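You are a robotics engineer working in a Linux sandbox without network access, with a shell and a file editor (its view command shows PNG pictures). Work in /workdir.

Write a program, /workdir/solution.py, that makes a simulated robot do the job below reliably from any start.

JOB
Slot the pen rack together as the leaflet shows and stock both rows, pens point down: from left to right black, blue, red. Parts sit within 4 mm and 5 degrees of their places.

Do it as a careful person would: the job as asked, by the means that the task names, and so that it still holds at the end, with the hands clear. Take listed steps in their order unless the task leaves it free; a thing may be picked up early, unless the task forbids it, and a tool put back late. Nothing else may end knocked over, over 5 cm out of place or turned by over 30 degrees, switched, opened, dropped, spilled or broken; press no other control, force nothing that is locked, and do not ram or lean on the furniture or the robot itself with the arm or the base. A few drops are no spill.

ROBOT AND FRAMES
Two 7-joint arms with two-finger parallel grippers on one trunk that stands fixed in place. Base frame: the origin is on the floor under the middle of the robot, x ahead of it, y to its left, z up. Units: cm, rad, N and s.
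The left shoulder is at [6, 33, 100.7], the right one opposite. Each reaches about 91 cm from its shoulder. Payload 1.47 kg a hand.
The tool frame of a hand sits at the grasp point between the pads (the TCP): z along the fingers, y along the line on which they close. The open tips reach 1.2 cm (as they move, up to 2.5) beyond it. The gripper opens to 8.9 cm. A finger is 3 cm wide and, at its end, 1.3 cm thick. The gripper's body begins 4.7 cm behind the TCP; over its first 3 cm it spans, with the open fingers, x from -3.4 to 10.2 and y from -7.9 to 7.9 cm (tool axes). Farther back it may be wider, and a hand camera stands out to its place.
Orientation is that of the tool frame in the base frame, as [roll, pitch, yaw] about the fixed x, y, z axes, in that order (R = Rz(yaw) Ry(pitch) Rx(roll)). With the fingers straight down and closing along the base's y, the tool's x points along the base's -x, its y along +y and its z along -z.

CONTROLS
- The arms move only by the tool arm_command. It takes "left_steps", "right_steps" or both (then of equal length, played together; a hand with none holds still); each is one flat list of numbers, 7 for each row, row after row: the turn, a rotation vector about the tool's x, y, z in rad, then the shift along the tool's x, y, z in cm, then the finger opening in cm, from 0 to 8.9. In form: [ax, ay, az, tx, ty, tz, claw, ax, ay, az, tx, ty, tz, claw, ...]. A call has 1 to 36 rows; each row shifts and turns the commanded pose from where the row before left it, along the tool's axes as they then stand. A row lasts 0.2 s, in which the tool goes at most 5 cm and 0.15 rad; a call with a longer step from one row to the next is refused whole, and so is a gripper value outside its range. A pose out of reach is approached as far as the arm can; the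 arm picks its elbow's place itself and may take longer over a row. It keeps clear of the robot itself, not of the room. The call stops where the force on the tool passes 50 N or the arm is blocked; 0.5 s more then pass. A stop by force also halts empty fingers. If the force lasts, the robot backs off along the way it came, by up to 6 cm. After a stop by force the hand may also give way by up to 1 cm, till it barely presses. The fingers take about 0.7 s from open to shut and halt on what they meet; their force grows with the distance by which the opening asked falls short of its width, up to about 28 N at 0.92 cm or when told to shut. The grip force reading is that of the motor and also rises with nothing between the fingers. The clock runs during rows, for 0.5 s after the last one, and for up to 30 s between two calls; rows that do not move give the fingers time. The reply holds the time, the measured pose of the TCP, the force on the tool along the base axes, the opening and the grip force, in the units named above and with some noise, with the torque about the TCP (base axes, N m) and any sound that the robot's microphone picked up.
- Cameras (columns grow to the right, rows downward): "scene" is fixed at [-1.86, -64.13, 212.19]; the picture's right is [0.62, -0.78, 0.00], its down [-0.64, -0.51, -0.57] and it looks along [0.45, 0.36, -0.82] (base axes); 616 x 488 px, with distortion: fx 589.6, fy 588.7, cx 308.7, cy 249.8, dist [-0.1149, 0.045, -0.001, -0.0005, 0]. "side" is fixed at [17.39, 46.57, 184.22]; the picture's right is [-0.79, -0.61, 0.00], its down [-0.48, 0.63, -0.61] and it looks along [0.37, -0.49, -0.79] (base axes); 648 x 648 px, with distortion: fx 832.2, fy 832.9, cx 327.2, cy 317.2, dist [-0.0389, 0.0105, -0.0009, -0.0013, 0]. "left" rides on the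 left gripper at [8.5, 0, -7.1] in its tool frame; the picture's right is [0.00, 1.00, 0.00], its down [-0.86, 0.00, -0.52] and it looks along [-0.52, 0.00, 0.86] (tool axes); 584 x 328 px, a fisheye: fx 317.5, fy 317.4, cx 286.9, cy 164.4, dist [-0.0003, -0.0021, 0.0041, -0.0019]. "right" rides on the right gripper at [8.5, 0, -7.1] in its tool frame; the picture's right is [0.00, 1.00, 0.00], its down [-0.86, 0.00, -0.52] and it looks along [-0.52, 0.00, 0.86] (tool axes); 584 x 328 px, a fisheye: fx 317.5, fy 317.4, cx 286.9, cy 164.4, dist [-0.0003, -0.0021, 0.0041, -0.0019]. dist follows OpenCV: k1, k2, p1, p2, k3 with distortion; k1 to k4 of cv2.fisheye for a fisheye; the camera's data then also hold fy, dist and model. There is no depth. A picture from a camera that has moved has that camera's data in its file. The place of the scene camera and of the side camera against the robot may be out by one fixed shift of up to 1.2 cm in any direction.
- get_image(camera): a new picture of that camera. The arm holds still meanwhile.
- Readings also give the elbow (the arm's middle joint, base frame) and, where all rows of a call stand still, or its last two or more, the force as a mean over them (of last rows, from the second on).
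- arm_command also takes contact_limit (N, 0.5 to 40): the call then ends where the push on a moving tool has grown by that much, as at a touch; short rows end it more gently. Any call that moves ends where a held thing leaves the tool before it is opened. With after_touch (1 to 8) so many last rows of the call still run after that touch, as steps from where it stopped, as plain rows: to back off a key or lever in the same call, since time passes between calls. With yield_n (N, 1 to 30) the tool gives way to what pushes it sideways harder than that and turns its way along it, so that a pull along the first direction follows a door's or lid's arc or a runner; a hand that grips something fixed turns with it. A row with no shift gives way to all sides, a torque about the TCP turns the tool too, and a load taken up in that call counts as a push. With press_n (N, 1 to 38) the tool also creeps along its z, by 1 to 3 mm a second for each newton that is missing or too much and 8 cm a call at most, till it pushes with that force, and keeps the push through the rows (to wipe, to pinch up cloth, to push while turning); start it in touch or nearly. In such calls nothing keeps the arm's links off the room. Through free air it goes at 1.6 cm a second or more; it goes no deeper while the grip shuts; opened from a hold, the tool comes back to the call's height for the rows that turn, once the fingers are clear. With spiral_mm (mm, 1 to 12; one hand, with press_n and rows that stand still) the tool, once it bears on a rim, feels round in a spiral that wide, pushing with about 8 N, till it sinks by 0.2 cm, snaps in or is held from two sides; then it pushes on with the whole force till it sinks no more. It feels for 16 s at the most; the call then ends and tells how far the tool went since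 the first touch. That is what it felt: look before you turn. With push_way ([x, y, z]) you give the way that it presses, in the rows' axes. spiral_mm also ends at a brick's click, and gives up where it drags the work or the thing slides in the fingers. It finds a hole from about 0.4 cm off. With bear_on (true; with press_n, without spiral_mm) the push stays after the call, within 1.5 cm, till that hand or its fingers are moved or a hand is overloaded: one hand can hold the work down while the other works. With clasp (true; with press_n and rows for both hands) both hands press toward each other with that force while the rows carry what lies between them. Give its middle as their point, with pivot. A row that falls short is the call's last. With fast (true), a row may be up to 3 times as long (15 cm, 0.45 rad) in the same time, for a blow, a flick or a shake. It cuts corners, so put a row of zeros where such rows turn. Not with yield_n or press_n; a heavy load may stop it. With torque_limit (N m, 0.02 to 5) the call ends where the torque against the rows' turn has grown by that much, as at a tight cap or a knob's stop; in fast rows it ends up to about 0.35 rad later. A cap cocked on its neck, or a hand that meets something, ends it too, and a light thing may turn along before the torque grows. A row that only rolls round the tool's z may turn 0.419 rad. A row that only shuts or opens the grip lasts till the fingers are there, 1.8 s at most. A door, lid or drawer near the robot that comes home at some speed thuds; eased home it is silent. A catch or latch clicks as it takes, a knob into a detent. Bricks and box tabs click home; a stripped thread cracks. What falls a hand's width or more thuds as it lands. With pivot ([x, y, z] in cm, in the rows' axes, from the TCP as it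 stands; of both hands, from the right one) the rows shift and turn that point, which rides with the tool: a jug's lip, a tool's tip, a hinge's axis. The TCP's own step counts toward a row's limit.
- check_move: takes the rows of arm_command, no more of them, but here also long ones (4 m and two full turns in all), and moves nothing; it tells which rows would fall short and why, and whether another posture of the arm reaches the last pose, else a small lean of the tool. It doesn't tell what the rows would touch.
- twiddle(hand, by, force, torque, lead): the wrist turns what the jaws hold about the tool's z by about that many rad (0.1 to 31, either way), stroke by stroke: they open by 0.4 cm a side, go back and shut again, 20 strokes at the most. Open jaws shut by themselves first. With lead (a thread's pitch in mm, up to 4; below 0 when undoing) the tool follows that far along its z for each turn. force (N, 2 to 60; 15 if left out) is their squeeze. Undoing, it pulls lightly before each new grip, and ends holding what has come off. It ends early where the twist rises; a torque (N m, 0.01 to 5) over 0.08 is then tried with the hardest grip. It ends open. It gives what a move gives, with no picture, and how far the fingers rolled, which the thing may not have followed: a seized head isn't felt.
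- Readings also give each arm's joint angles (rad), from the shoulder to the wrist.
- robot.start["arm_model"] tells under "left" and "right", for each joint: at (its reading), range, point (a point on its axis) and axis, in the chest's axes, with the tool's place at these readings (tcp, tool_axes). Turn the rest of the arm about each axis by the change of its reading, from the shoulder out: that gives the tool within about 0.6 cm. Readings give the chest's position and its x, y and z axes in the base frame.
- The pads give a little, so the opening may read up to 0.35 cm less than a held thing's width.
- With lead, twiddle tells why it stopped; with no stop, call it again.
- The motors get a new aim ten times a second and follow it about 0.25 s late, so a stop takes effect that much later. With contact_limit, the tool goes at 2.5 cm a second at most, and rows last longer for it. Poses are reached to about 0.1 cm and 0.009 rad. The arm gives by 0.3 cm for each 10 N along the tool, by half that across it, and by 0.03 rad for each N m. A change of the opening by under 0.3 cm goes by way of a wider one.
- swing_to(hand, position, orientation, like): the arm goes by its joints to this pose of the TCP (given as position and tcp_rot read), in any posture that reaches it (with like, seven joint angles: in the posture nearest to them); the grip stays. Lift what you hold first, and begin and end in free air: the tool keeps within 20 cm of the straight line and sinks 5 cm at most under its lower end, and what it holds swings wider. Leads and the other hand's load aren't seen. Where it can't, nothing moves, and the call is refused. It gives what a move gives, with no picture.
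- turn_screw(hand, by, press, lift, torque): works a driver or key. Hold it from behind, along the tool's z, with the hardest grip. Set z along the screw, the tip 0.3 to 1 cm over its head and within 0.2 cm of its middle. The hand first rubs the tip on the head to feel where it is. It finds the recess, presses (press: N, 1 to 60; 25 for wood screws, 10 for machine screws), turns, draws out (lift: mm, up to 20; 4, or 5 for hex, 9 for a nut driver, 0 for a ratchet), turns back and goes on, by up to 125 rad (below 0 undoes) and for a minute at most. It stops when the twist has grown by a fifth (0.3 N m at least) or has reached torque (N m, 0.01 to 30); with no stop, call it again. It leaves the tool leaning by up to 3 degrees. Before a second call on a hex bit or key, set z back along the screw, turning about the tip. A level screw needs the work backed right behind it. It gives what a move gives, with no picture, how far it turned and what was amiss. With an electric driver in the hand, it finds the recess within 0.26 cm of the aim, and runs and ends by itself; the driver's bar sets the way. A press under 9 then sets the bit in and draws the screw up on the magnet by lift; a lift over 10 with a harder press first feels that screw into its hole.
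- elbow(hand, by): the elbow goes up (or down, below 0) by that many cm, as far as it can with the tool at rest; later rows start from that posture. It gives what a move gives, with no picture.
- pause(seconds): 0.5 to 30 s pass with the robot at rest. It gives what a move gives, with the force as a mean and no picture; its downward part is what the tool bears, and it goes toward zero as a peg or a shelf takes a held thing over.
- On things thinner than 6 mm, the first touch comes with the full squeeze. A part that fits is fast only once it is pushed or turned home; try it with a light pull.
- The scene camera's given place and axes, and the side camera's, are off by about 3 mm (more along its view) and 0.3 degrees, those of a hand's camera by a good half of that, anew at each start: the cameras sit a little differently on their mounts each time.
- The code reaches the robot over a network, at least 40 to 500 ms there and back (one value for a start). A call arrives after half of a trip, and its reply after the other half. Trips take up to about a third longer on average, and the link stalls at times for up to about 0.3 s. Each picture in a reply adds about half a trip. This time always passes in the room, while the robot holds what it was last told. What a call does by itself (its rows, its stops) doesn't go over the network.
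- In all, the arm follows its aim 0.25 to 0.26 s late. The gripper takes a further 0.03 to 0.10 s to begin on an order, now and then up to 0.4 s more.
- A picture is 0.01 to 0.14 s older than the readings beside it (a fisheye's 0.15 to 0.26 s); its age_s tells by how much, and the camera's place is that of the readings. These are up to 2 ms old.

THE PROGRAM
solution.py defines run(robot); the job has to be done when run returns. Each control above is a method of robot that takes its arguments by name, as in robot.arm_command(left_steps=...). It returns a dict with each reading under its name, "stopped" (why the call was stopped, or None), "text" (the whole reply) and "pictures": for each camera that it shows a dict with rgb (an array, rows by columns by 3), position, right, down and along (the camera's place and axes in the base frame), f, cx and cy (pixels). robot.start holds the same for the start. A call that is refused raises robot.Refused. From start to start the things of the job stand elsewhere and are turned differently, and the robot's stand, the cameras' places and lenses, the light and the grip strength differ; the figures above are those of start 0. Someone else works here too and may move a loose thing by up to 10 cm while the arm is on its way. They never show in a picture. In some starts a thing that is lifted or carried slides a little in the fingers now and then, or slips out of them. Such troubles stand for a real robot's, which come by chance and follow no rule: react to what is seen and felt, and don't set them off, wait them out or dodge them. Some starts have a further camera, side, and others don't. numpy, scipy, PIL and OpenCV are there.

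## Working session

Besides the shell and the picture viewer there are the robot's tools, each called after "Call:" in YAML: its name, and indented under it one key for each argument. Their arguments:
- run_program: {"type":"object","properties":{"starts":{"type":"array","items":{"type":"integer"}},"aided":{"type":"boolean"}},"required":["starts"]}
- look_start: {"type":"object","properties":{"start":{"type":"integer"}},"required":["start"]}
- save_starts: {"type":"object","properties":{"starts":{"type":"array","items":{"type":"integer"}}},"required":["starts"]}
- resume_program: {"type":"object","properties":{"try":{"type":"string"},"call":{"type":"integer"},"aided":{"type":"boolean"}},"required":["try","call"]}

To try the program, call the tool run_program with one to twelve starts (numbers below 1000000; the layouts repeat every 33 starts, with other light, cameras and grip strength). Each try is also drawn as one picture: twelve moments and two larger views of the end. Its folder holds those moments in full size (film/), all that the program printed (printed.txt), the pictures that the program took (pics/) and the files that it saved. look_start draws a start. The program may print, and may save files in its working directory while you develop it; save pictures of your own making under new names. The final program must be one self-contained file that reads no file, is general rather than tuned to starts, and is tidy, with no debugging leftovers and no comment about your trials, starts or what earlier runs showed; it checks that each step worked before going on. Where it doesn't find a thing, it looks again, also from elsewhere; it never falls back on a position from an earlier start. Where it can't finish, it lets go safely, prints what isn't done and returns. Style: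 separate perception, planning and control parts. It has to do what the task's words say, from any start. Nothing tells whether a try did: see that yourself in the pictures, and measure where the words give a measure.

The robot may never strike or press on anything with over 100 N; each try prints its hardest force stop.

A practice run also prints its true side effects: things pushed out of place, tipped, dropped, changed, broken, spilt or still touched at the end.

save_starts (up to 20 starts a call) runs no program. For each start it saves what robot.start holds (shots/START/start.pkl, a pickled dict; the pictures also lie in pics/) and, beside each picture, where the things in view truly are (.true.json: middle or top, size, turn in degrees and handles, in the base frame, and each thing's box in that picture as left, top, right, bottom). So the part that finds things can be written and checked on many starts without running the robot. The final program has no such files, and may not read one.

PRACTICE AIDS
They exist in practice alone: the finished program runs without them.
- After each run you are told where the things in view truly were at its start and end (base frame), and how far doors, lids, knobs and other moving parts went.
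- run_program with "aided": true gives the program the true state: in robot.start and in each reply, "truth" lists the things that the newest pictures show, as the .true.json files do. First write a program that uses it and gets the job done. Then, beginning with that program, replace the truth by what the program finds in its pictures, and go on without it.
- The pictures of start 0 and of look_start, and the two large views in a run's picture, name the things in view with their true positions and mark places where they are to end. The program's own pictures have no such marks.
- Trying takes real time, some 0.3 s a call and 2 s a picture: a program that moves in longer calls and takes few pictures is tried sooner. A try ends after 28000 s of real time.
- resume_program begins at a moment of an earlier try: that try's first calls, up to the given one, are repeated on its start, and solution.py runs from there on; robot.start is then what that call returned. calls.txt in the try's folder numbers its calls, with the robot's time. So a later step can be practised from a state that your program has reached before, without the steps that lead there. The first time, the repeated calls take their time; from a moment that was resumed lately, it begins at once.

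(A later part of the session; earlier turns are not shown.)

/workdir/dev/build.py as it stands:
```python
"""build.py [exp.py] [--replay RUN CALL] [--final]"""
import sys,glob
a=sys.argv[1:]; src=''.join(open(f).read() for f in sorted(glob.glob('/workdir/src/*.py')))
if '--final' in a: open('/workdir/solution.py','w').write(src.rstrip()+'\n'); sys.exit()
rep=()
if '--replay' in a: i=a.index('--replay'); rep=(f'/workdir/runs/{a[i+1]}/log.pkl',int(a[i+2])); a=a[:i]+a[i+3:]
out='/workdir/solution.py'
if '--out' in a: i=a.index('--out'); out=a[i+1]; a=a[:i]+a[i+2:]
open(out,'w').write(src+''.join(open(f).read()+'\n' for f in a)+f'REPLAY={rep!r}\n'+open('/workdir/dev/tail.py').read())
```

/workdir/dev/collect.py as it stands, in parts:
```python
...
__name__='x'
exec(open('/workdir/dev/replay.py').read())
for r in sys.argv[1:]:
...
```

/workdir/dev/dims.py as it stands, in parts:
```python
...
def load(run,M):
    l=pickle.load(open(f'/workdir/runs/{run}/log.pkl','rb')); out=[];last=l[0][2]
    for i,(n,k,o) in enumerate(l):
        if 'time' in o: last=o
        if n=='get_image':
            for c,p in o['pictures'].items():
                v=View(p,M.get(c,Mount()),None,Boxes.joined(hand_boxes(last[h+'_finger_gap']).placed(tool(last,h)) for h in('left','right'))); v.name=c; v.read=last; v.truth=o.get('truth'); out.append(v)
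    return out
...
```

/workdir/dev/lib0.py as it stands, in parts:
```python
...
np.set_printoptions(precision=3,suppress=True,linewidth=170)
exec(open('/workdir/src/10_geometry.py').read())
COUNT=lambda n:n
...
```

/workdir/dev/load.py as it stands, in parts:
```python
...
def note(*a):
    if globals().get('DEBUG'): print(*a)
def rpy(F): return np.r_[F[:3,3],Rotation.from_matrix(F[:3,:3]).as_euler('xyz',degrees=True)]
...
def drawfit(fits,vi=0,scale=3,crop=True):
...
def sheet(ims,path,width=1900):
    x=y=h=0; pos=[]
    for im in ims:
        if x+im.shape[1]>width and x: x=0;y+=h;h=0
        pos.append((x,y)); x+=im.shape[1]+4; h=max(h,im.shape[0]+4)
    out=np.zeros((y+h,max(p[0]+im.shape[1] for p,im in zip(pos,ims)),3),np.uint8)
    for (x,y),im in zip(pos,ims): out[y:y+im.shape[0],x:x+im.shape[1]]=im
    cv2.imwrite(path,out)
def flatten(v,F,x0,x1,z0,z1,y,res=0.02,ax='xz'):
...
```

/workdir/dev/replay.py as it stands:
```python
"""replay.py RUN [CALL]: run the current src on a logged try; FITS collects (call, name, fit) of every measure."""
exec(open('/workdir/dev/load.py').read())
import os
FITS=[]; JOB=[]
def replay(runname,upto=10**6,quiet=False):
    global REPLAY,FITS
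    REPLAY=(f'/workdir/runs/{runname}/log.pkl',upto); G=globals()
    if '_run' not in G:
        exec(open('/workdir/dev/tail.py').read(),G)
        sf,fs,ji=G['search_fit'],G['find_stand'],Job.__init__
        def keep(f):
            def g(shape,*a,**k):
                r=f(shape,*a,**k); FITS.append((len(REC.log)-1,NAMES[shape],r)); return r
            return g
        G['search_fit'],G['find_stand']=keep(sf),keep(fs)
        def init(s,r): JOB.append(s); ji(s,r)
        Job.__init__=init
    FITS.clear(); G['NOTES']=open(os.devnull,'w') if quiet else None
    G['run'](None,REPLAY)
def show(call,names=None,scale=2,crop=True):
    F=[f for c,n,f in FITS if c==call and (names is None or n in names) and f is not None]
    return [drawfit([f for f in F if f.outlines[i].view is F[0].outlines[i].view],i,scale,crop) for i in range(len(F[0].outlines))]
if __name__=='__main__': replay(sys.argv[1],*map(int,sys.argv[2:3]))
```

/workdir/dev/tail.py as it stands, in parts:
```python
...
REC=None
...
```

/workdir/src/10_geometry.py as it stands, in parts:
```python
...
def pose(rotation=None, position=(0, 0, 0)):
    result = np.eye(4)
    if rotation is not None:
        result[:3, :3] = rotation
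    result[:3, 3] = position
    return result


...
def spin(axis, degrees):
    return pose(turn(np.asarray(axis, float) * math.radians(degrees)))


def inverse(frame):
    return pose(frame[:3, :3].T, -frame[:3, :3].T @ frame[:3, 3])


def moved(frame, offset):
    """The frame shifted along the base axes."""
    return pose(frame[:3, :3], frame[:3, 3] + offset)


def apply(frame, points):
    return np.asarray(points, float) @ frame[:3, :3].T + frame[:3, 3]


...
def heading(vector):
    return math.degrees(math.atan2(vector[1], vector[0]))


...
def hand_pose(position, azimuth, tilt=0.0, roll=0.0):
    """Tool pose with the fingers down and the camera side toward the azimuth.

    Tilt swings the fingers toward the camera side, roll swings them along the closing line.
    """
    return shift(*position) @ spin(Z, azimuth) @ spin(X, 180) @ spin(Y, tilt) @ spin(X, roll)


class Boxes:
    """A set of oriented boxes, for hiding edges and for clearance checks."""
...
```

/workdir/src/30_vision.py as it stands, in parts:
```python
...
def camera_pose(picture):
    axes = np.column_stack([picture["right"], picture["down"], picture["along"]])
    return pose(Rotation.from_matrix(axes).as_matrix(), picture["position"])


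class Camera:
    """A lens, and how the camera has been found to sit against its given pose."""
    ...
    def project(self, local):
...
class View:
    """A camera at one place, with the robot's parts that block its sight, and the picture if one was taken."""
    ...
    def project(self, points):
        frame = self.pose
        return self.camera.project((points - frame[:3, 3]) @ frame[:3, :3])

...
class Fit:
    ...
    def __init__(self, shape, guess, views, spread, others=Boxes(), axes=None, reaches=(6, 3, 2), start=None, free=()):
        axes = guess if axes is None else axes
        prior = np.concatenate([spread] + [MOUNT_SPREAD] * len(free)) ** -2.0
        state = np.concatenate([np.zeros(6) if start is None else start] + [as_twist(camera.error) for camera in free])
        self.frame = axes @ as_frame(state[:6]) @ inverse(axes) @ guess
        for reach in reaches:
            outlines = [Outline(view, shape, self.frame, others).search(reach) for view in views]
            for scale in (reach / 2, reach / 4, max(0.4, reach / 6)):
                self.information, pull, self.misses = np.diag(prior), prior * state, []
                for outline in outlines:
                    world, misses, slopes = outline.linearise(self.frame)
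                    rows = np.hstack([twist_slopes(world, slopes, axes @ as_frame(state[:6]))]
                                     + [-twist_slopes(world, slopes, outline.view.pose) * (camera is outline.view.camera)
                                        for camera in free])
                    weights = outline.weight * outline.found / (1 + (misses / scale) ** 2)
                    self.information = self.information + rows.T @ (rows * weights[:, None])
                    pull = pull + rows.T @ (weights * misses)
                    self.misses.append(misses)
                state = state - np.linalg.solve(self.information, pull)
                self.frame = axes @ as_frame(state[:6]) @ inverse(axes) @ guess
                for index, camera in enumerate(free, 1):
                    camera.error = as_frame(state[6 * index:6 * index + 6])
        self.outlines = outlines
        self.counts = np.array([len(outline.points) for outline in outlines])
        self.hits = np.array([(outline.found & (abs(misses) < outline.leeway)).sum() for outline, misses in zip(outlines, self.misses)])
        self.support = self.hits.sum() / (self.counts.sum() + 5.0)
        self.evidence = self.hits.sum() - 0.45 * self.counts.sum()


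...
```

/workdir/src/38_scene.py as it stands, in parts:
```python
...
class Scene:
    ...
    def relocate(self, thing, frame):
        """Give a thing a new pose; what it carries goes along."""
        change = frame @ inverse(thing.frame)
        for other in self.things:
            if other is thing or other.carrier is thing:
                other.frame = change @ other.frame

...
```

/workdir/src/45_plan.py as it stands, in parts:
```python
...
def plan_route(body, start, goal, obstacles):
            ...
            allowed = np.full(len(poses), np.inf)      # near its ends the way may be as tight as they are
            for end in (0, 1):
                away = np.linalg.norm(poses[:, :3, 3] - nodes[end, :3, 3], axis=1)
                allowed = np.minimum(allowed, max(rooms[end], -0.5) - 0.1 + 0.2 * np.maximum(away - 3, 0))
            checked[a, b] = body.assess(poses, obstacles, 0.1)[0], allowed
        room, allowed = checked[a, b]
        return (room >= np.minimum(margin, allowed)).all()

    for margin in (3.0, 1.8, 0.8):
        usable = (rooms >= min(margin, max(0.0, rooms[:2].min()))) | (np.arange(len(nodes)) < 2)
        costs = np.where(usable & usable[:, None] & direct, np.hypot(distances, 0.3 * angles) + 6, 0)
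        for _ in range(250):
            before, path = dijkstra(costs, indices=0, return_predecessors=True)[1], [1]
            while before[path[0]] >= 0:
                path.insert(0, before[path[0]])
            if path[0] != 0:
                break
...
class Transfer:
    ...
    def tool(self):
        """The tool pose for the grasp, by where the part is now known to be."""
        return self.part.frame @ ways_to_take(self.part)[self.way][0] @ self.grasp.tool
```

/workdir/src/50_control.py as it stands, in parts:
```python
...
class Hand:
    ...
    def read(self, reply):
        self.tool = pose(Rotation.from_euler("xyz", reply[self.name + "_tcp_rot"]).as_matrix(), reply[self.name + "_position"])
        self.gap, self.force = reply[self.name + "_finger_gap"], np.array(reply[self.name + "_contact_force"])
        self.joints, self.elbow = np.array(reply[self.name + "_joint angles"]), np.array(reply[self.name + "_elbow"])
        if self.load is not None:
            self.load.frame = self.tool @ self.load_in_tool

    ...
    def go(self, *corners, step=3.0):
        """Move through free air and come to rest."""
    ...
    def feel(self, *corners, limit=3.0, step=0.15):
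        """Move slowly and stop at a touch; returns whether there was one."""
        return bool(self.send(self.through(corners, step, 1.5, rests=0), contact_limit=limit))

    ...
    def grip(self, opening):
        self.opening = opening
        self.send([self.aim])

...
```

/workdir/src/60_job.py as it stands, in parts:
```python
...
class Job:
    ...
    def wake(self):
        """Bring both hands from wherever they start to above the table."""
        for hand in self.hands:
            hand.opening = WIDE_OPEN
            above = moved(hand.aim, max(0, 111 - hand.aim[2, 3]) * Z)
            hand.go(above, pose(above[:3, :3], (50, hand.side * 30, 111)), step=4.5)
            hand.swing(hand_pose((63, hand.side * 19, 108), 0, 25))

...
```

View /workdir/v/s2.png

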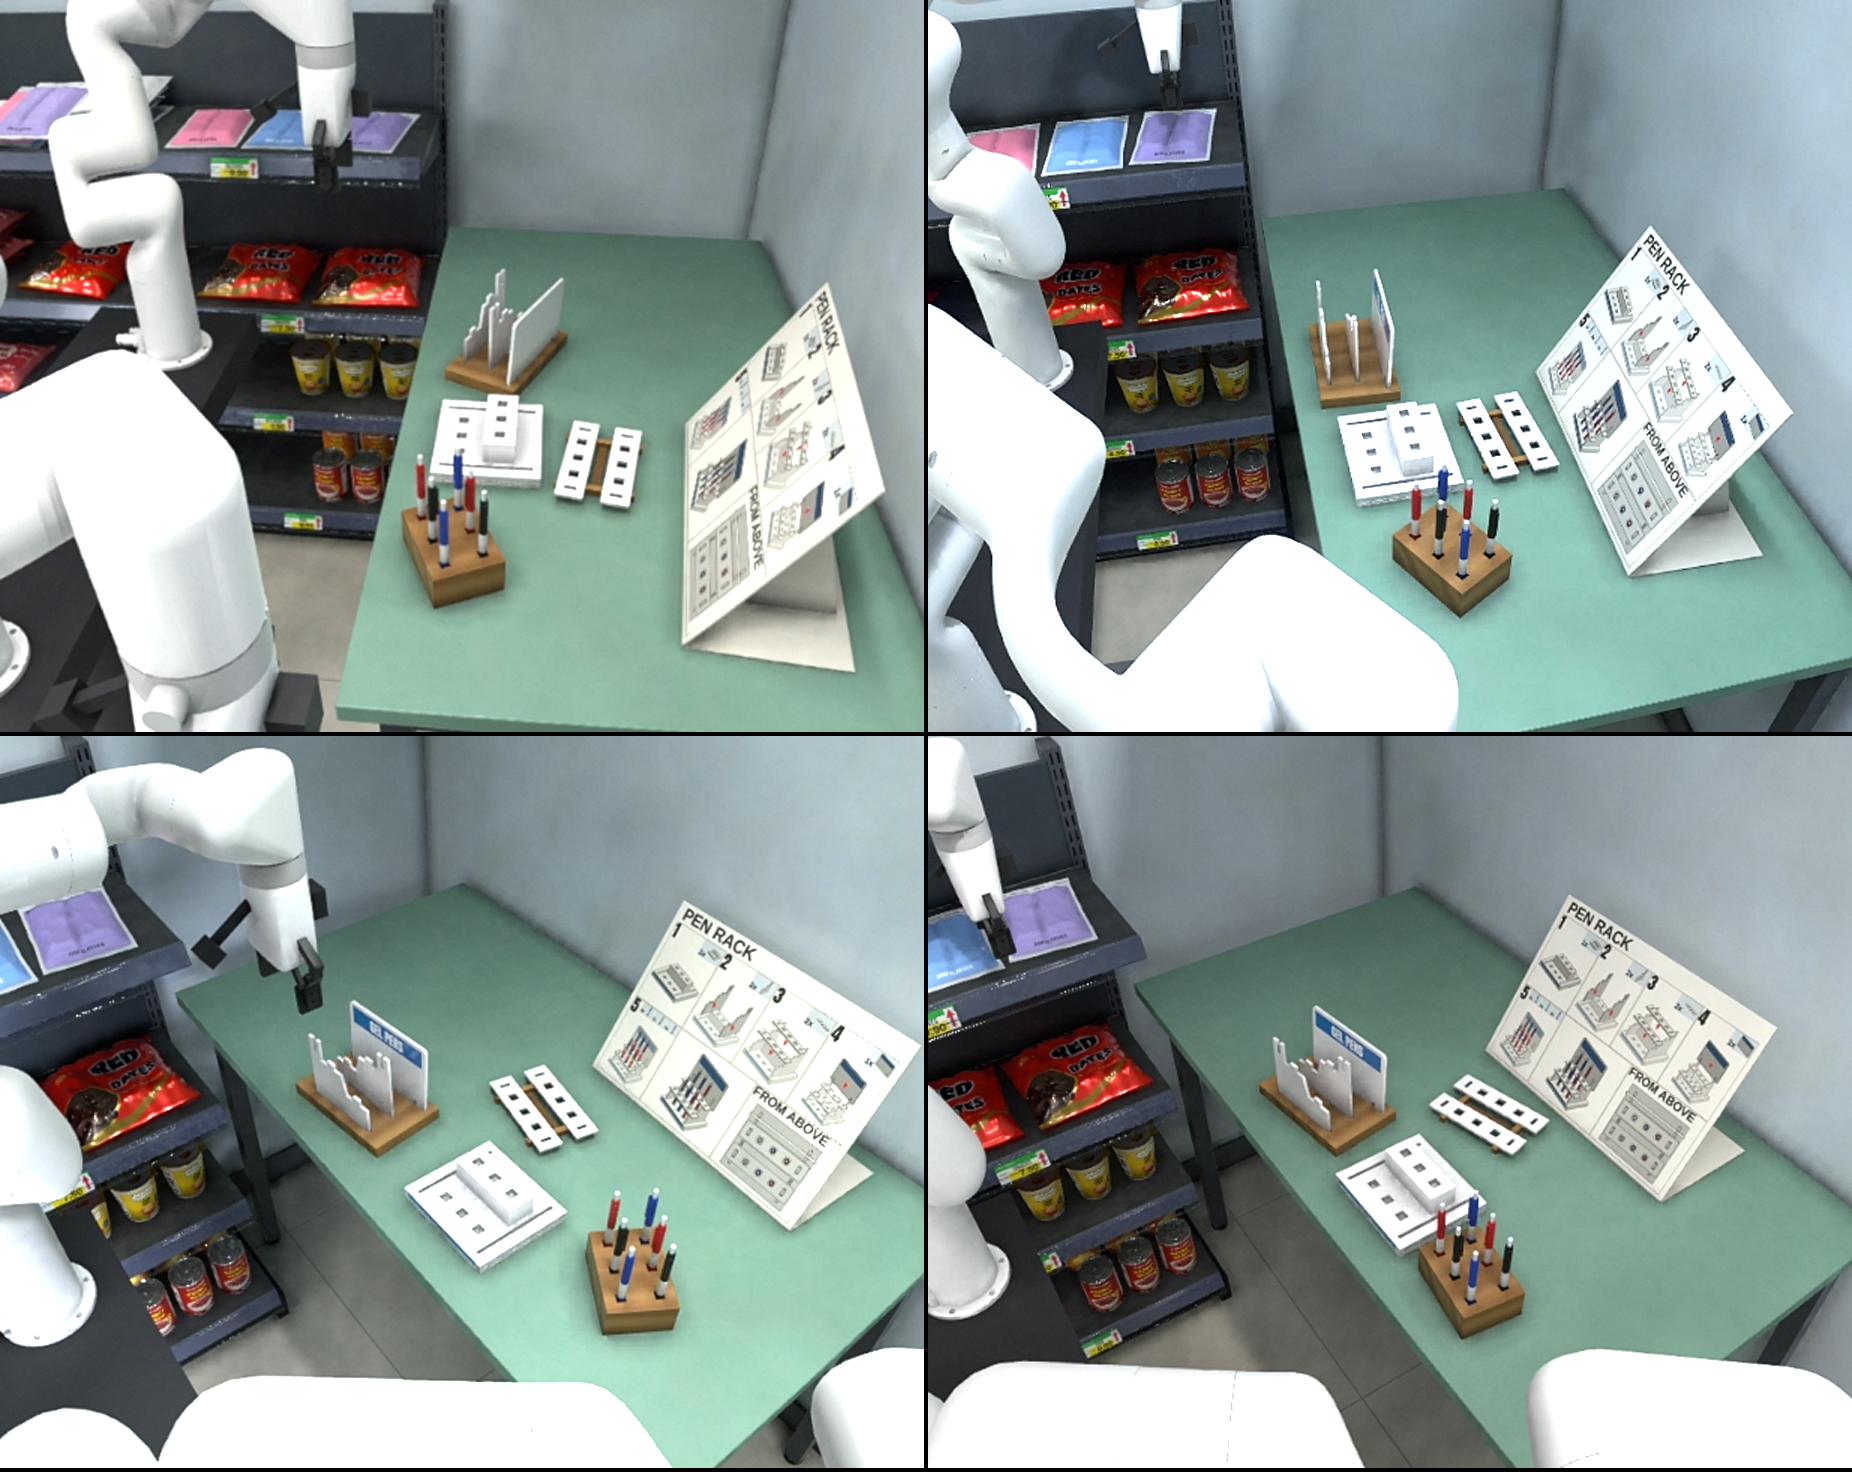

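View /workdir/runs/017_start4/film/11_135s.png

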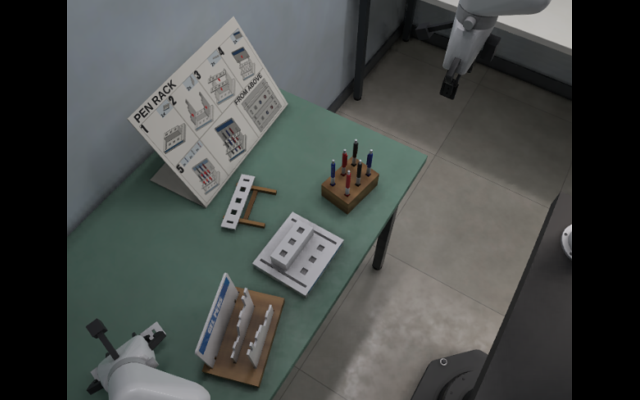

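```bash
cd /workdir && cat > dev/s3.py <<'EOF'
exec(open('/workdir/dev/load.py').read())
from scipy.optimize import least_squares
B=pickle.load(open('/workdir/v/bases.pkl','rb'))
D={28:dict(t=(448,228),f=(422,158),b=(436,108),r=(338,707)),30:dict(t=(335,217),f=(315,163)),9:dict(t=(178,257),f=(183,204),b=(122,136)),5:dict(t=(208,249),f=(209,199),b=(155,133))}
V={};C={}
for n,d in D.items():
    p=pickle.load(open(f'shots/{n}/start.pkl','rb'))['pictures']['scene']; V[n]=v=View(Camera(p),camera_pose(p),Boxes())
    g=lambda u:np.r_[least_squares(lambda x:v.project(np.r_[x,74])-np.array(u)/1.5,[50,50]).x,0]
    C[n]=g(d['t']); print(n,'table corner',C[n],'base',B[n][0][:2,3], g(d['r']) if 'r' in d else '',v.pose[:3,3])
for k in 'fb':
    r=least_squares(lambda x:np.concatenate([V[n].project(x+C[n])-np.array(d[k])/1.5 for n,d in D.items() if k in d]),[0,0,90]); print(k,r.x,r.fun)
EOF
python3 dev/s3.py; cat runs/017_start4/printed.txt | tail -20; grep -n "left" runs/017_start4/calls.txt | tail -3 | cut -c1-300
```

```text
28 table corner [46.83 85.49  0.  ] base [60.5 11.5] [ 47.34 -32.84   0.  ] [ 65.49 -87.25 155.15]
30 table corner [47.77 78.    0.  ] base [61.   2.5]  [ 41.4  -87.98 166.36]
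9 table corner [48.55 87.39  0.  ] base [61.5 12. ]  [ 11.45 -48.67 167.74]
5 table corner [51.77 85.58  0.  ] base [65.  11.5]  [ 15.44 -58.18 173.49]
f [ -2.88 -20.13  96.79] [-1.55  1.49  1.6  -1.47 -1.18 -0.45  0.92  0.42]
b [-3.02  4.71 98.17] [-0.9   1.61 -1.1  -0.58  1.45 -0.93]
~^^^^^^^^^^^^^^^^^^^^^^^^^^^^^^^^^^^^^^^^^^^^^^^^
  File "solution.py", line 1267, in go
    raise Trouble(f"the {self.name} arm {stopped}")
<run_path>.Trouble: the left arm stopped in row 32 (left hand): the arm was blocked (forearm on something outside); the commanded pose is now the measured one
```

```bash
cd /workdir && python3 - <<'EOF'
import re
def sub(f,a,b,n=1):
    s=open(f).read(); assert s.count(a)>=1,(f,a); open(f,'w').write(s.replace(a,b) if n==0 else s.replace(a,b,n))
sub('src/10_geometry.py','''def moved(frame, offset):''','''def squared(frame):
    """The frame with its rounding errors taken out."""
    left, _, right = np.linalg.svd(frame[:3, :3])
    return pose(left @ right, frame[:3, 3])


def moved(frame, offset):''')
sub('src/30_vision.py','''        self.outlines = outlines
''','''        self.frame, self.outlines = squared(self.frame), outlines
''')
sub('src/30_vision.py','''    axes = np.column_stack([picture["right"], picture["down"], picture["along"]])
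    return pose(Rotation.from_matrix(axes).as_matrix(), picture["position"])''','''    return squared(pose(np.column_stack([picture["right"], picture["down"], picture["along"]]), picture["position"]))''')
sub('src/38_scene.py','other.frame = change @ other.frame','other.frame = squared(change @ other.frame)')
sub('src/45_plan.py','for margin in (3.0, 1.8, 0.8):','for margin in (3.0, 1.8, 0.8, 0.3):')
EOF
cat > dev/x7.py <<'EOF'
__name__='x'
exec(open('/workdir/dev/replay.py').read())
replay('017_start13')
EOF
export OMP_NUM_THREADS=1; python3 dev/x7.py > /tmp/rep.txt 2>&1; tail -45 /tmp/rep.txt | cut -c1-230; echo; tail -42 runs/017_start13/notes.txt | head -30 | cut -c1-230
```

```text
[259 413s] measure base [60.95 -2.97 74.   -0.01  0.07 -0.18] d [-0.03  0.02 -0.   -0.01  0.01 -0.09] [43 45] [57 94] 0.56
[259 413s] measure hole plate [62.57 -3.02 83.69 -0.24 -0.04 -0.01] d [-0.03 -0.01 -0.   -0.67 -1.26 -0.04] [111 125] [117 138] 0.91
[259 413s] measure pen [62.43  0.03 84.24 -1.15  0.4  -0.25] d [-0.04  0.15  0.04 -0.4   0.21 -0.14] [47 44] [89 69] 0.56
[260 415s] trim [-0.17 -0.07 -0.03] [-0.03  0.29 -0.1 ]
[261 417s] r arm_c {'contact_limit': 2.0} [61.9   0.65 95.39] F [-0.4 -0.5 -0.1] gap 1.06 
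[261 417s] peck 2 0 depth 0.57 [[-0.1  -0.02 -0.57]] [-0.4 -0.5 -0.1]
[262 421s] r arm_c {'contact_limit': 3.0} [62.03  0.76 90.77] F [ 0.4  0.5 -0.1] gap 1.06 
[263 422s] r arm_c {'contact_limit': 3.0} [62.05  0.64 90.77] F [0.2 0.6 0.1] gap 1.06 stopped in row 5 (right hand): the force on the tool changed by as much as was asked; the commanded pose now lies on the row's line, as far alo
[263 422s] home 3.0 [-0.   -0.07  0.33 -0.03  0.29 -0.1 ] [0.2 0.6 0.1]
[265 422s] measure base [60.96 -2.97 74.    0.01  0.04 -0.12] d [ 0.   -0.    0.    0.02 -0.02  0.06] [44 42] [54 93] 0.57
[265 422s] measure hole plate [62.57 -3.   83.69 -0.17 -0.25 -0.03] d [ 0.01  0.03 -0.    0.05 -0.19 -0.08] [ 61 125] [ 66 134] 0.91
[265 422s] measure pen [62.49  0.81 78.76  0.93  1.41 -0.28] d [ 0.08 -0.07  0.01  0.91 -1.06  0.34] [34 21] [44 33] 0.67
[266 424s] r arm_c {'contact_limit': 6.0} [61.82  0.54 90.74] F [ 0.  -0.7  0.2] gap 1.06 
[267 426s] r arm_c {'contact_limit': 6.0} [61.87  0.63 90.76] F [-0.5  0.6  1. ] gap 1.06 stopped in row 8 (right hand): the force on the tool changed by as much as was asked; the commanded pose now lies on the row's line, as far 
[267 426s] home 6.0 [ 0.02  0.02  0.36  0.15 -0.18 -0.13] [-0.5  0.6  1. ]
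[269 426s] measure base [60.93 -2.97 74.   -0.01  0.05 -0.25] d [-0.02  0.01  0.   -0.02  0.01 -0.14] [41 44] [52 94] 0.56
[269 426s] measure hole plate [62.56 -3.03 83.69 -0.15  0.07 -0.05] d [ 0.01 -0.03 -0.    0.03  0.31  0.11] [ 88 129] [114 136] 0.85
[269 426s] measure pen [62.64  0.65 78.78  0.24 -0.15 -0.25] d [ 0.01  0.   -0.01  0.08  0.01  0.03] [29 22] [45 33] 0.61
[270 428s] r arm_c {'contact_limit': 10.0} [61.9   0.65 90.77] F [ 0.  -0.5 -0.1] gap 1.06 
[271 430s] r arm_c {'contact_limit': 10.0} [61.93  0.63 90.74] F [-0.4 -0.6  0.4] gap 1.06 stopped in row 10 (right hand): the force on the tool changed by as much as was asked; the commanded pose now lies on the row's line, as fa
[271 430s] home 10.0 [-0.01 -0.04  0.35 -0.07  0.31 -0.03] [-0.4 -0.6  0.4]
[273 430s] measure base [60.97 -2.95 74.01  0.01  0.09 -0.13] d [0.03 0.01 0.   0.02 0.03 0.12] [42 41] [54 94] 0.54
[273 430s] measure hole plate [62.57 -3.   83.68 -0.06 -0.06  0.01] d [-0.03  0.01 -0.01  0.07 -0.16 -0.06] [ 63 128] [ 69 134] 0.92
[273 430s] measure pen [62.51  0.56 78.77 -0.38  0.88 -0.28] d [ 0.03 -0.03 -0.01 -0.29 -0.51 -0.1 ] [28 22] [44 35] 0.6
Traceback (most recent call last):
  File "<string>", line 46, in run
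  File "/workdir/src/60_job.py", line 258, in run
    Job(robot).work()
    ~~~~~~~~~~~~~~~^^
  File "/workdir/src/60_job.py", line 252, in work
    self.fill(seat)
    ~~~~~~~~~^^^^^^
  File "/workdir/src/60_job.py", line 239, in fill
    self.insert(hand, seat, inverse(home) @ transfer.goal)
    ~~~~~~~~~~~^^^^^^^^^^^^^^^^^^^^^^^^^^^^^^^^^^^^^^^^^^^
  File "/workdir/src/60_job.py", line 227, in insert
    raise Trouble(f"the {seat.name} does not go all the way in")
x.Trouble: the black pen of the back row does not go all the way in
self.insert(hand, seat, inverse(home) @ transfer.goal)
    ~~~~~~~~~~~^^^^^^^^^^^^^^^^^^^^^^^^^^^^^^^^^^^^^^^^^^^
  File "/workdir/src/60_job.py", line 227, in insert
    raise Trouble(f"the {seat.name} does not go all the way in")
x.Trouble: the black pen of the back row does not go all the way in

[273 430s] cpu 52

[257 413s] trim [-0.11 -0.12 -0.  ] [-0.61  0.48 -0.14]
[259 413s] measure base [60.95 -2.97 74.   -0.01  0.07 -0.18] d [-0.03  0.02 -0.   -0.01  0.01 -0.09] [43 45] [57 94] 0.56
[259 413s] measure hole plate [62.57 -3.02 83.69 -0.24 -0.03 -0.01] d [-0.03 -0.01 -0.   -0.67 -1.26 -0.04] [111 125] [117 138] 0.91
[259 413s] measure pen [62.43  0.03 84.24 -1.15  0.4  -0.25] d [-0.04  0.15  0.04 -0.4   0.21 -0.14] [47 44] [89 69] 0.56
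[260 415s] trim [-0.17 -0.07 -0.03] [-0.03  0.29 -0.1 ]
[261 417s] r arm_c {'contact_limit': 2.0} [61.9   0.65 95.39] F [-0.4 -0.5 -0.1] gap 1.06 
[261 417s] peck 2 0 depth 0.57 [[-0.1  -0.02 -0.57]] [-0.4 -0.5 -0.1]
[262 421s] r arm_c {'contact_limit': 3.0} [62.03  0.76 90.77] F [ 0.4  0.5 -0.1] gap 1.06 
[263 422s] r arm_c {'contact_limit': 3.0} [62.05  0.64 90.77] F [0.2 0.6 0.1] gap 1.06 TOUCH 5
[263 422s] home 3.0 [-0.   -0.07  0.33 -0.03  0.29 -0.1 ] [0.2 0.6 0.1]
[265 422s] measure base [60.96 -2.97 74.    0.01  0.04 -0.12] d [ 0.   -0.    0.    0.02 -0.02  0.06] [44 42] [54 93] 0.57
[265 422s] measure hole plate [62.57 -3.   83.69 -0.17 -0.26 -0.03] d [ 0.01  0.03 -0.    0.05 -0.2  -0.08] [ 61 124] [ 66 134] 0.9
[265 422s] measure pen [62.49  0.81 78.76  0.93  1.41 -0.28] d [ 0.08 -0.07  0.01  0.91 -1.06  0.34] [34 21] [44 33] 0.67
[266 424s] r arm_c {'contact_limit': 6.0} [61.82  0.54 90.74] F [ 0.  -0.7  0.2] gap 1.06 
[267 426s] r arm_c {'contact_limit': 6.0} [61.87  0.63 90.76] F [-0.5  0.6  1. ] gap 1.06 TOUCH 8
[267 426s] home 6.0 [ 0.02  0.02  0.36  0.15 -0.18 -0.13] [-0.5  0.6  1. ]
[269 426s] measure base [60.93 -2.97 74.   -0.01  0.05 -0.25] d [-0.02  0.01  0.   -0.02  0.01 -0.14] [41 44] [52 94] 0.56
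[269 426s] measure hole plate [62.56 -3.03 83.69 -0.15  0.07 -0.05] d [ 0.01 -0.03 -0.    0.03  0.32  0.11] [ 88 128] [114 136] 0.85
[269 426s] measure pen [62.64  0.65 78.78  0.24 -0.15 -0.25] d [ 0.01  0.   -0.01  0.08  0.01  0.03] [29 22] [45 33] 0.61
[270 428s] r arm_c {'contact_limit': 10.0} [61.9   0.65 90.77] F [ 0.  -0.5 -0.1] gap 1.06 
[271 430s] r arm_c {'contact_limit': 10.0} [61.93  0.63 90.74] F [-0.4 -0.6  0.4] gap 1.06 TOUCH 10
[271 430s] home 10.0 [-0.01 -0.04  0.35 -0.07  0.31 -0.03] [-0.4 -0.6  0.4]
[273 430s] measure base [60.97 -2.95 74.01  0.01  0.09 -0.13] d [0.03 0.01 0.   0.02 0.03 0.12] [42 41] [54 94] 0.54
[273 430s] measure hole plate [62.57 -3.   83.68 -0.06 -0.05  0.01] d [-0.03  0.01 -0.01  0.07 -0.15 -0.06] [ 63 129] [ 69 134] 0.92
[273 430s] measure pen [62.51  0.56 78.77 -0.38  0.88 -0.28] d [ 0.03 -0.03 -0.01 -0.29 -0.51 -0.1 ] [28 22] [44 35] 0.6
Traceback (most recent call last):
  File "solution.py", line 1613, in run
    try: _run(REC)
         ~~~~^^^^^
  File "solution.py", line 1566, in run
```

```bash
cd /workdir && grep -n "pen" runs/017_start13/notes.txt | sed -n '13,40p' | cut -c1-200; cat > dev/x7.py <<'EOF'
__name__='x'
exec(open('/workdir/dev/replay.py').read())
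replay('017_start13',quiet=True)
ims=[]
for c,n,f in FITS:
    if n=='pen' and c>230 and c<262:
        for i in range(len(f.outlines)):
            ims.append(drawfit([f],i,2,len(ims) not in (3,))); cv2.putText(ims[-1],str(c),(5,20),0,.7,(0,255,255),2)
sheet(ims,'v/x7.png')
EOF
export OMP_NUM_THREADS=1; python3 dev/x7.py
```

```text
44:[55 107s] pen red [ 65.29 -20.95  74.63   0.8    0.96   1.49] [12  8  7 17 52 45] [37 30 16 32 80 74] 0.51
45:[55 107s] pen black [ 65.43 -25.28  74.62   0.23   0.85   1.48] [ 9 16  7 10 52 25] [18 21 16 16 80 45] 0.59
234:[230 365s] pick pen right 1.46 [ -0.44   0.    12.42 180.   -20.     0.  ] 1.1
238:[236 379s] measure pen [ 65.65 -25.14  74.61   0.76   0.02   1.48] d [ 0.22  0.13 -0.01  0.52 -0.83 -0.  ] [43] [80] 0.51
240:[239 383s] measure pen [ 65.64 -25.2   74.73   0.53   0.12   1.48] d [-0.01 -0.06  0.13 -0.22  0.1   0.  ] [42 60] [80 80] 0.62
245:[244 391s] measure pen [ 65.74 -25.35  80.95  -0.74   0.16 121.41] d [ 0.04  0.05 -0.12 -0.41 -0.68 -0.15] [52] [92] 0.54
249:[247 398s] measure pen [61.35  0.66 85.94  0.57  7.15  0.29] d [ 0.54 -0.03 -0.69  0.3  -7.28  0.13] [53] [85] 0.59
259:[255 408s] measure pen [63.36  0.75 84.27  0.49 -3.44  0.06] d [-0.31 -0.1   0.65  0.63  3.77  0.23] [35 53] [86 69] 0.55
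266:[259 413s] measure pen [62.43  0.03 84.24 -1.15  0.4  -0.25] d [-0.04  0.15  0.04 -0.4   0.21 -0.14] [47 44] [89 69] 0.56
275:[265 422s] measure pen [62.49  0.81 78.76  0.93  1.41 -0.28] d [ 0.08 -0.07  0.01  0.91 -1.06  0.34] [34 21] [44 33] 0.67
281:[269 426s] measure pen [62.64  0.65 78.78  0.24 -0.15 -0.25] d [ 0.01  0.   -0.01  0.08  0.01  0.03] [29 22] [45 33] 0.61
287:[273 430s] measure pen [62.51  0.56 78.77 -0.38  0.88 -0.28] d [ 0.03 -0.03 -0.01 -0.29 -0.51 -0.1 ] [28 22] [44 35] 0.6
303:<run_path>.Trouble: the black pen of the back row does not go all the way in
self.insert(hand, seat, inverse(home) @ transfer.goal)
    ~~~~~~~~~~~^^^^^^^^^^^^^^^^^^^^^^^^^^^^^^^^^^^^^^^^^^^
  File "/workdir/src/60_job.py", line 227, in insert
    raise Trouble(f"the {seat.name} does not go all the way in")
x.Trouble: the black pen of the back row does not go all the way in
```

View /workdir/v/x7.png

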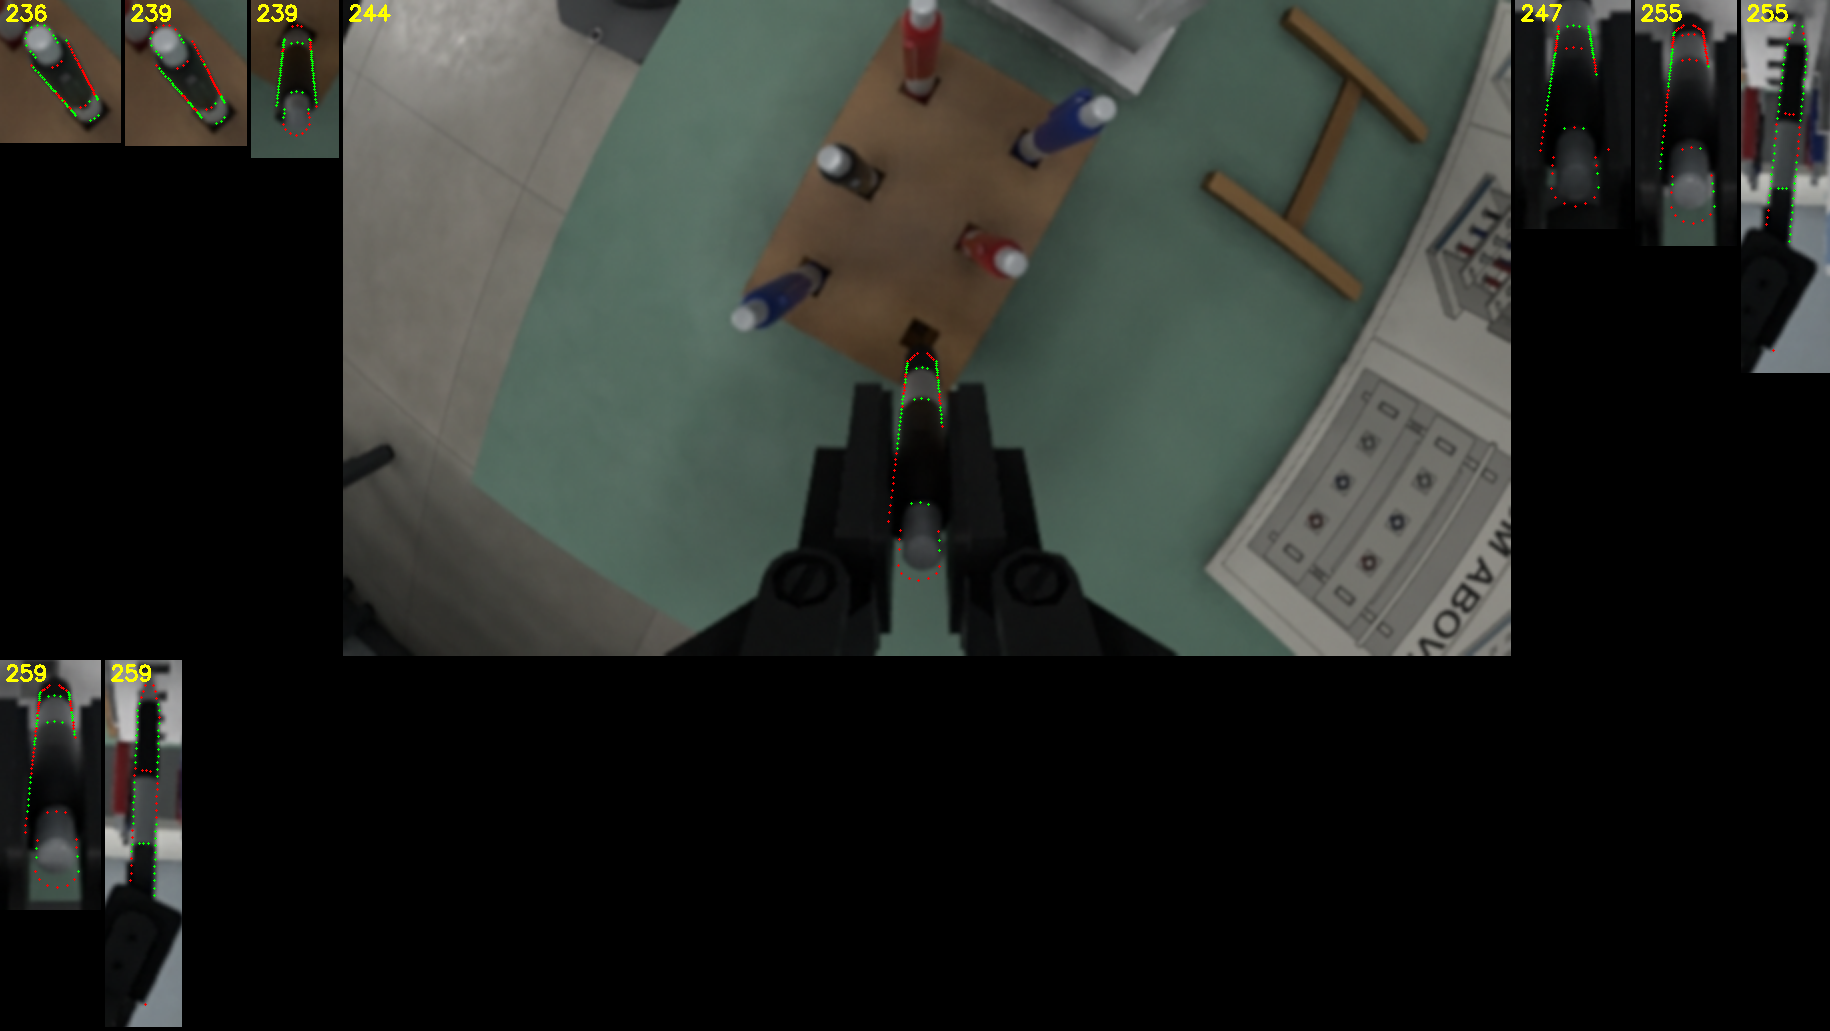

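```bash
cd /workdir && cat > dev/x7.py <<'EOF'
__name__='x'
exec(open('/workdir/dev/replay.py').read())
replay('017_start13',quiet=True)
ims=[]
for c,n,f in FITS:
    if n=='pen' and (c in(255,259,265) or (c==55)):
        for i in ([1] if c>100 else [4,5]):
            v=f.outlines[i].view; eye=apply(inverse(f.frame),v.pose[:3,3]); F=f.frame@spin(Z,heading(eye)+90)
            ims.append(flatten(v,F,-1.2,1.2,-1,15.5,0,res=0.02)); ims[-1]=np.clip(ims[-1]*1.3,0,255).astype(np.uint8); print(c,eye)
sheet(ims,'v/x7.png')
for c in (236,244,247,255,259,265,273):
    print(c,[(t['centre'],t.get('tilt'),t.get('size')) for t in REC.log[c][2].get('truth',[]) if 'pen'==t['name'][-3:] and t['centre'][2]>82])
EOF
export OMP_NUM_THREADS=1; python3 dev/x7.py
```

```text
self.insert(hand, seat, inverse(home) @ transfer.goal)
    ~~~~~~~~~~~^^^^^^^^^^^^^^^^^^^^^^^^^^^^^^^^^^^^^^^^^^^
  File "/workdir/src/60_job.py", line 227, in insert
    raise Trouble(f"the {seat.name} does not go all the way in")
x.Trouble: the black pen of the back row does not go all the way in

55 [ 9.08 -8.84 23.81]
55 [-7.89  3.93 25.06]
55 [ 9.34 -4.88 23.35]
55 [-7.59  7.86 25.34]
55 [ 9.16 -0.61 23.7 ]
55 [-7.8  12.15 25.24]
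55 [ 4.5  -9.01 23.54]
55 [-12.45   3.74  25.19]
55 [ 4.27 -4.58 23.74]
55 [-12.7    8.19  24.91]
55 [ 4.29 -0.49 23.67]
55 [-12.68  12.28  25.  ]
255 [ 0.03 26.12 10.36]
259 [ 0.11 26.53 11.14]
265 [-0.27 26.22 15.67]
236 []
244 [([65.6, -25.4, 87.8], 1, [1.3, 1.1, 14.2])]
247 [([62.5, 0.7, 91.9], 1, [1.3, 1.1, 14.2])]
255 [([62.8, 0.6, 91.0], 3, [1.3, 1.1, 14.2])]
259 [([62.4, 0.3, 91.0], 2, [1.3, 1.1, 14.2])]
265 [([62.6, 0.7, 85.5], 1, [1.3, 1.1, 14.2])]
273 [([62.5, 0.6, 85.5], 2, [1.3, 1.1, 14.2])]
```

View /workdir/v/x7.png

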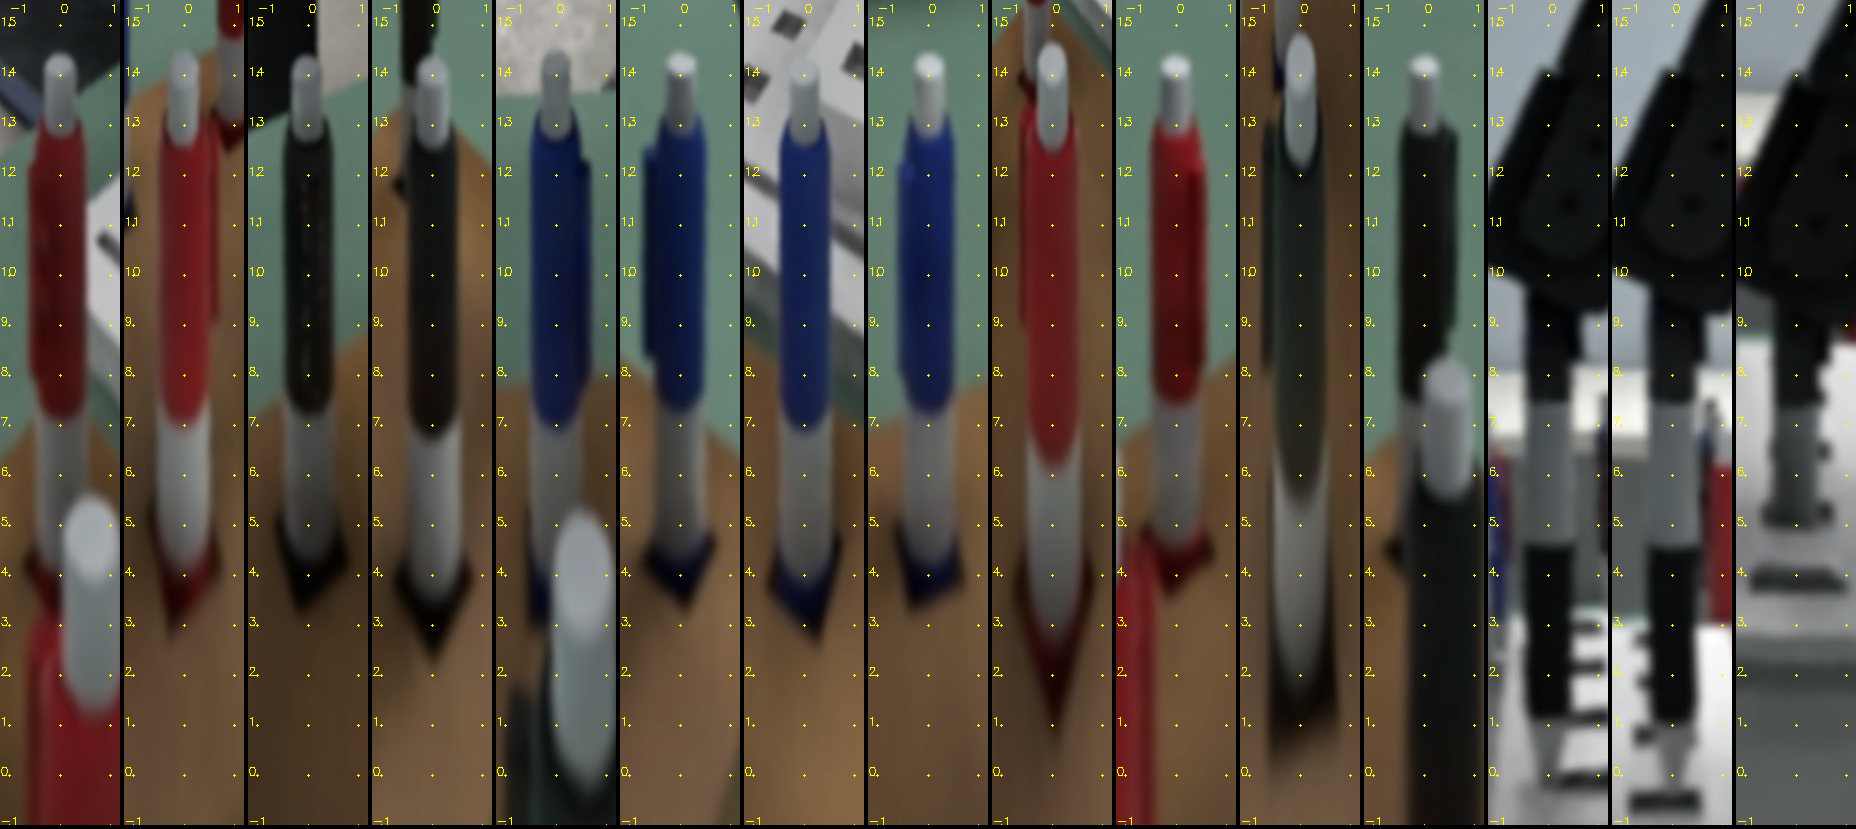

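```bash
cd /workdir && cat > dev/x8.py <<'EOF'
def main_run(robot):
    J=Job(robot); J.wake(); h=J.hands[1]
    P=lambda x,z: hand_pose((x,-26,z),80)@spin(Z,-10)
    h.go(hand_pose((45,-26,100),0),P(44,90))
    for gap in (2.4,0.5,6.0,8.9):
        h.grip(gap); x=51.8-gap/2-1.3-1.0
        h.go(P(x,80),step=1.5)
        for d in (1.6,0.8,0,-0.5,-1,-1.5,-2,-2.5,-3,-3.5,-4,-5,-6,-7) if gap<8 else (0.6,0,-1,-2,-3,-4,-5,-6):
            h.go(P(x-1.5,h.aim[2,3]),step=1)
            hit=h.feel(P(x-1.5,74+d),step=.4)
            if hit: note('DOWN',gap,d,h.tool[:3,3]); h.go(P(x-3.5,74+d+1),P(x-3.5,74+d),step=1)
            t=h.feel(P(x+4,74+d),step=.15,limit=2.0); x=h.tool[0,3]
            note('PROFILE',gap,round(h.tool[2,3]-74,2),round(x,2),t,h.gap,rpy(h.tool)[3:])
        h.go(P(x-1.5,h.aim[2,3]),P(x-1.5,82))
EOF
python3 dev/build.py dev/x8.py; python3 -c "
exec(open('/workdir/dev/load.py').read()); print(rpy(hand_pose((0,0,0),80)@spin(Z,-10)))"
```

```text
[  0.   0.   0. 180.   0.  90.]
```

Call:
run_program:
  starts: [5]
  aided: true

```text
start 5: the program ran to its end; ended at 353 s after 170 calls; force stops 0; side effects: none; picture: runs/018_start5/film.png
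truly, at the start (base frame, cm): side panel middle [61.4, 35.1, 80.8], turned 8.0 degrees; hole plate middle [82.8, 17.7, 75.4], turned -76.0 degrees; side panel middle [65.9, 35.7, 80.8], turned -172.0 degrees; hole plate middle [88.8, 19.3, 75.4], turned -76.0 degrees; header panel middle [70.7, 36.4, 80.8], turned -82.0 degrees; click pen middle [61.1, -1.8, 81.7], turned -98.0 degrees; click pen middle [60.7, -5.9, 81.7], turned -28.0 degrees; click pen middle [60.0, -9.9, 81.7], turned 42.0 degrees; click pen middle [65.8, -2.3, 81.7], turned 112.0 degrees; click pen middle [65.2, -6.6, 81.7], turned -178.0 degrees; click pen middle [64.7, -10.8, 81.7], turned -108.0 degrees; arm sleeve pack middle [22.0, 80.0, 98.1], turned -1.0 degrees; arm sleeve pack middle [38.0, 80.0, 98.1], turned -6.0 degrees; arm sleeve pack middle [6.0, 80.0, 98.1], turned 4.0 degrees; date bag middle [36.0, 80.6, 65.4], turned 3.0 degrees
truly, at the end (base frame, cm): side panel middle [61.4, 35.1, 80.8], turned 8.0 degrees; hole plate middle [82.8, 17.7, 75.4], turned -76.0 degrees; side panel middle [65.9, 35.7, 80.8], turned -172.0 degrees; hole plate middle [88.8, 19.3, 75.4], turned -76.0 degrees; header panel middle [70.7, 36.4, 80.8], turned -82.0 degrees; click pen middle [61.1, -1.8, 81.7], turned -98.0 degrees; click pen middle [60.7, -5.9, 81.7], turned -28.0 degrees; click pen middle [60.0, -9.9, 81.7], turned 42.0 degrees; click pen middle [65.8, -2.3, 81.7], turned 112.0 degrees; click pen middle [65.2, -6.6, 81.7], turned -178.0 degrees; click pen middle [64.7, -10.8, 81.7], turned -108.0 degrees; pen block middle [62.9, -6.2, 76.5], turned -98.0 degrees; pen rack base middle [66.0, 12.0, 76.7], turned -90.0 degrees; panel holder middle [65.9, 35.7, 75.0], turned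 -82.0 degrees; plate rest middle [85.8, 18.5, 74.6], turned -76.0 degrees
```

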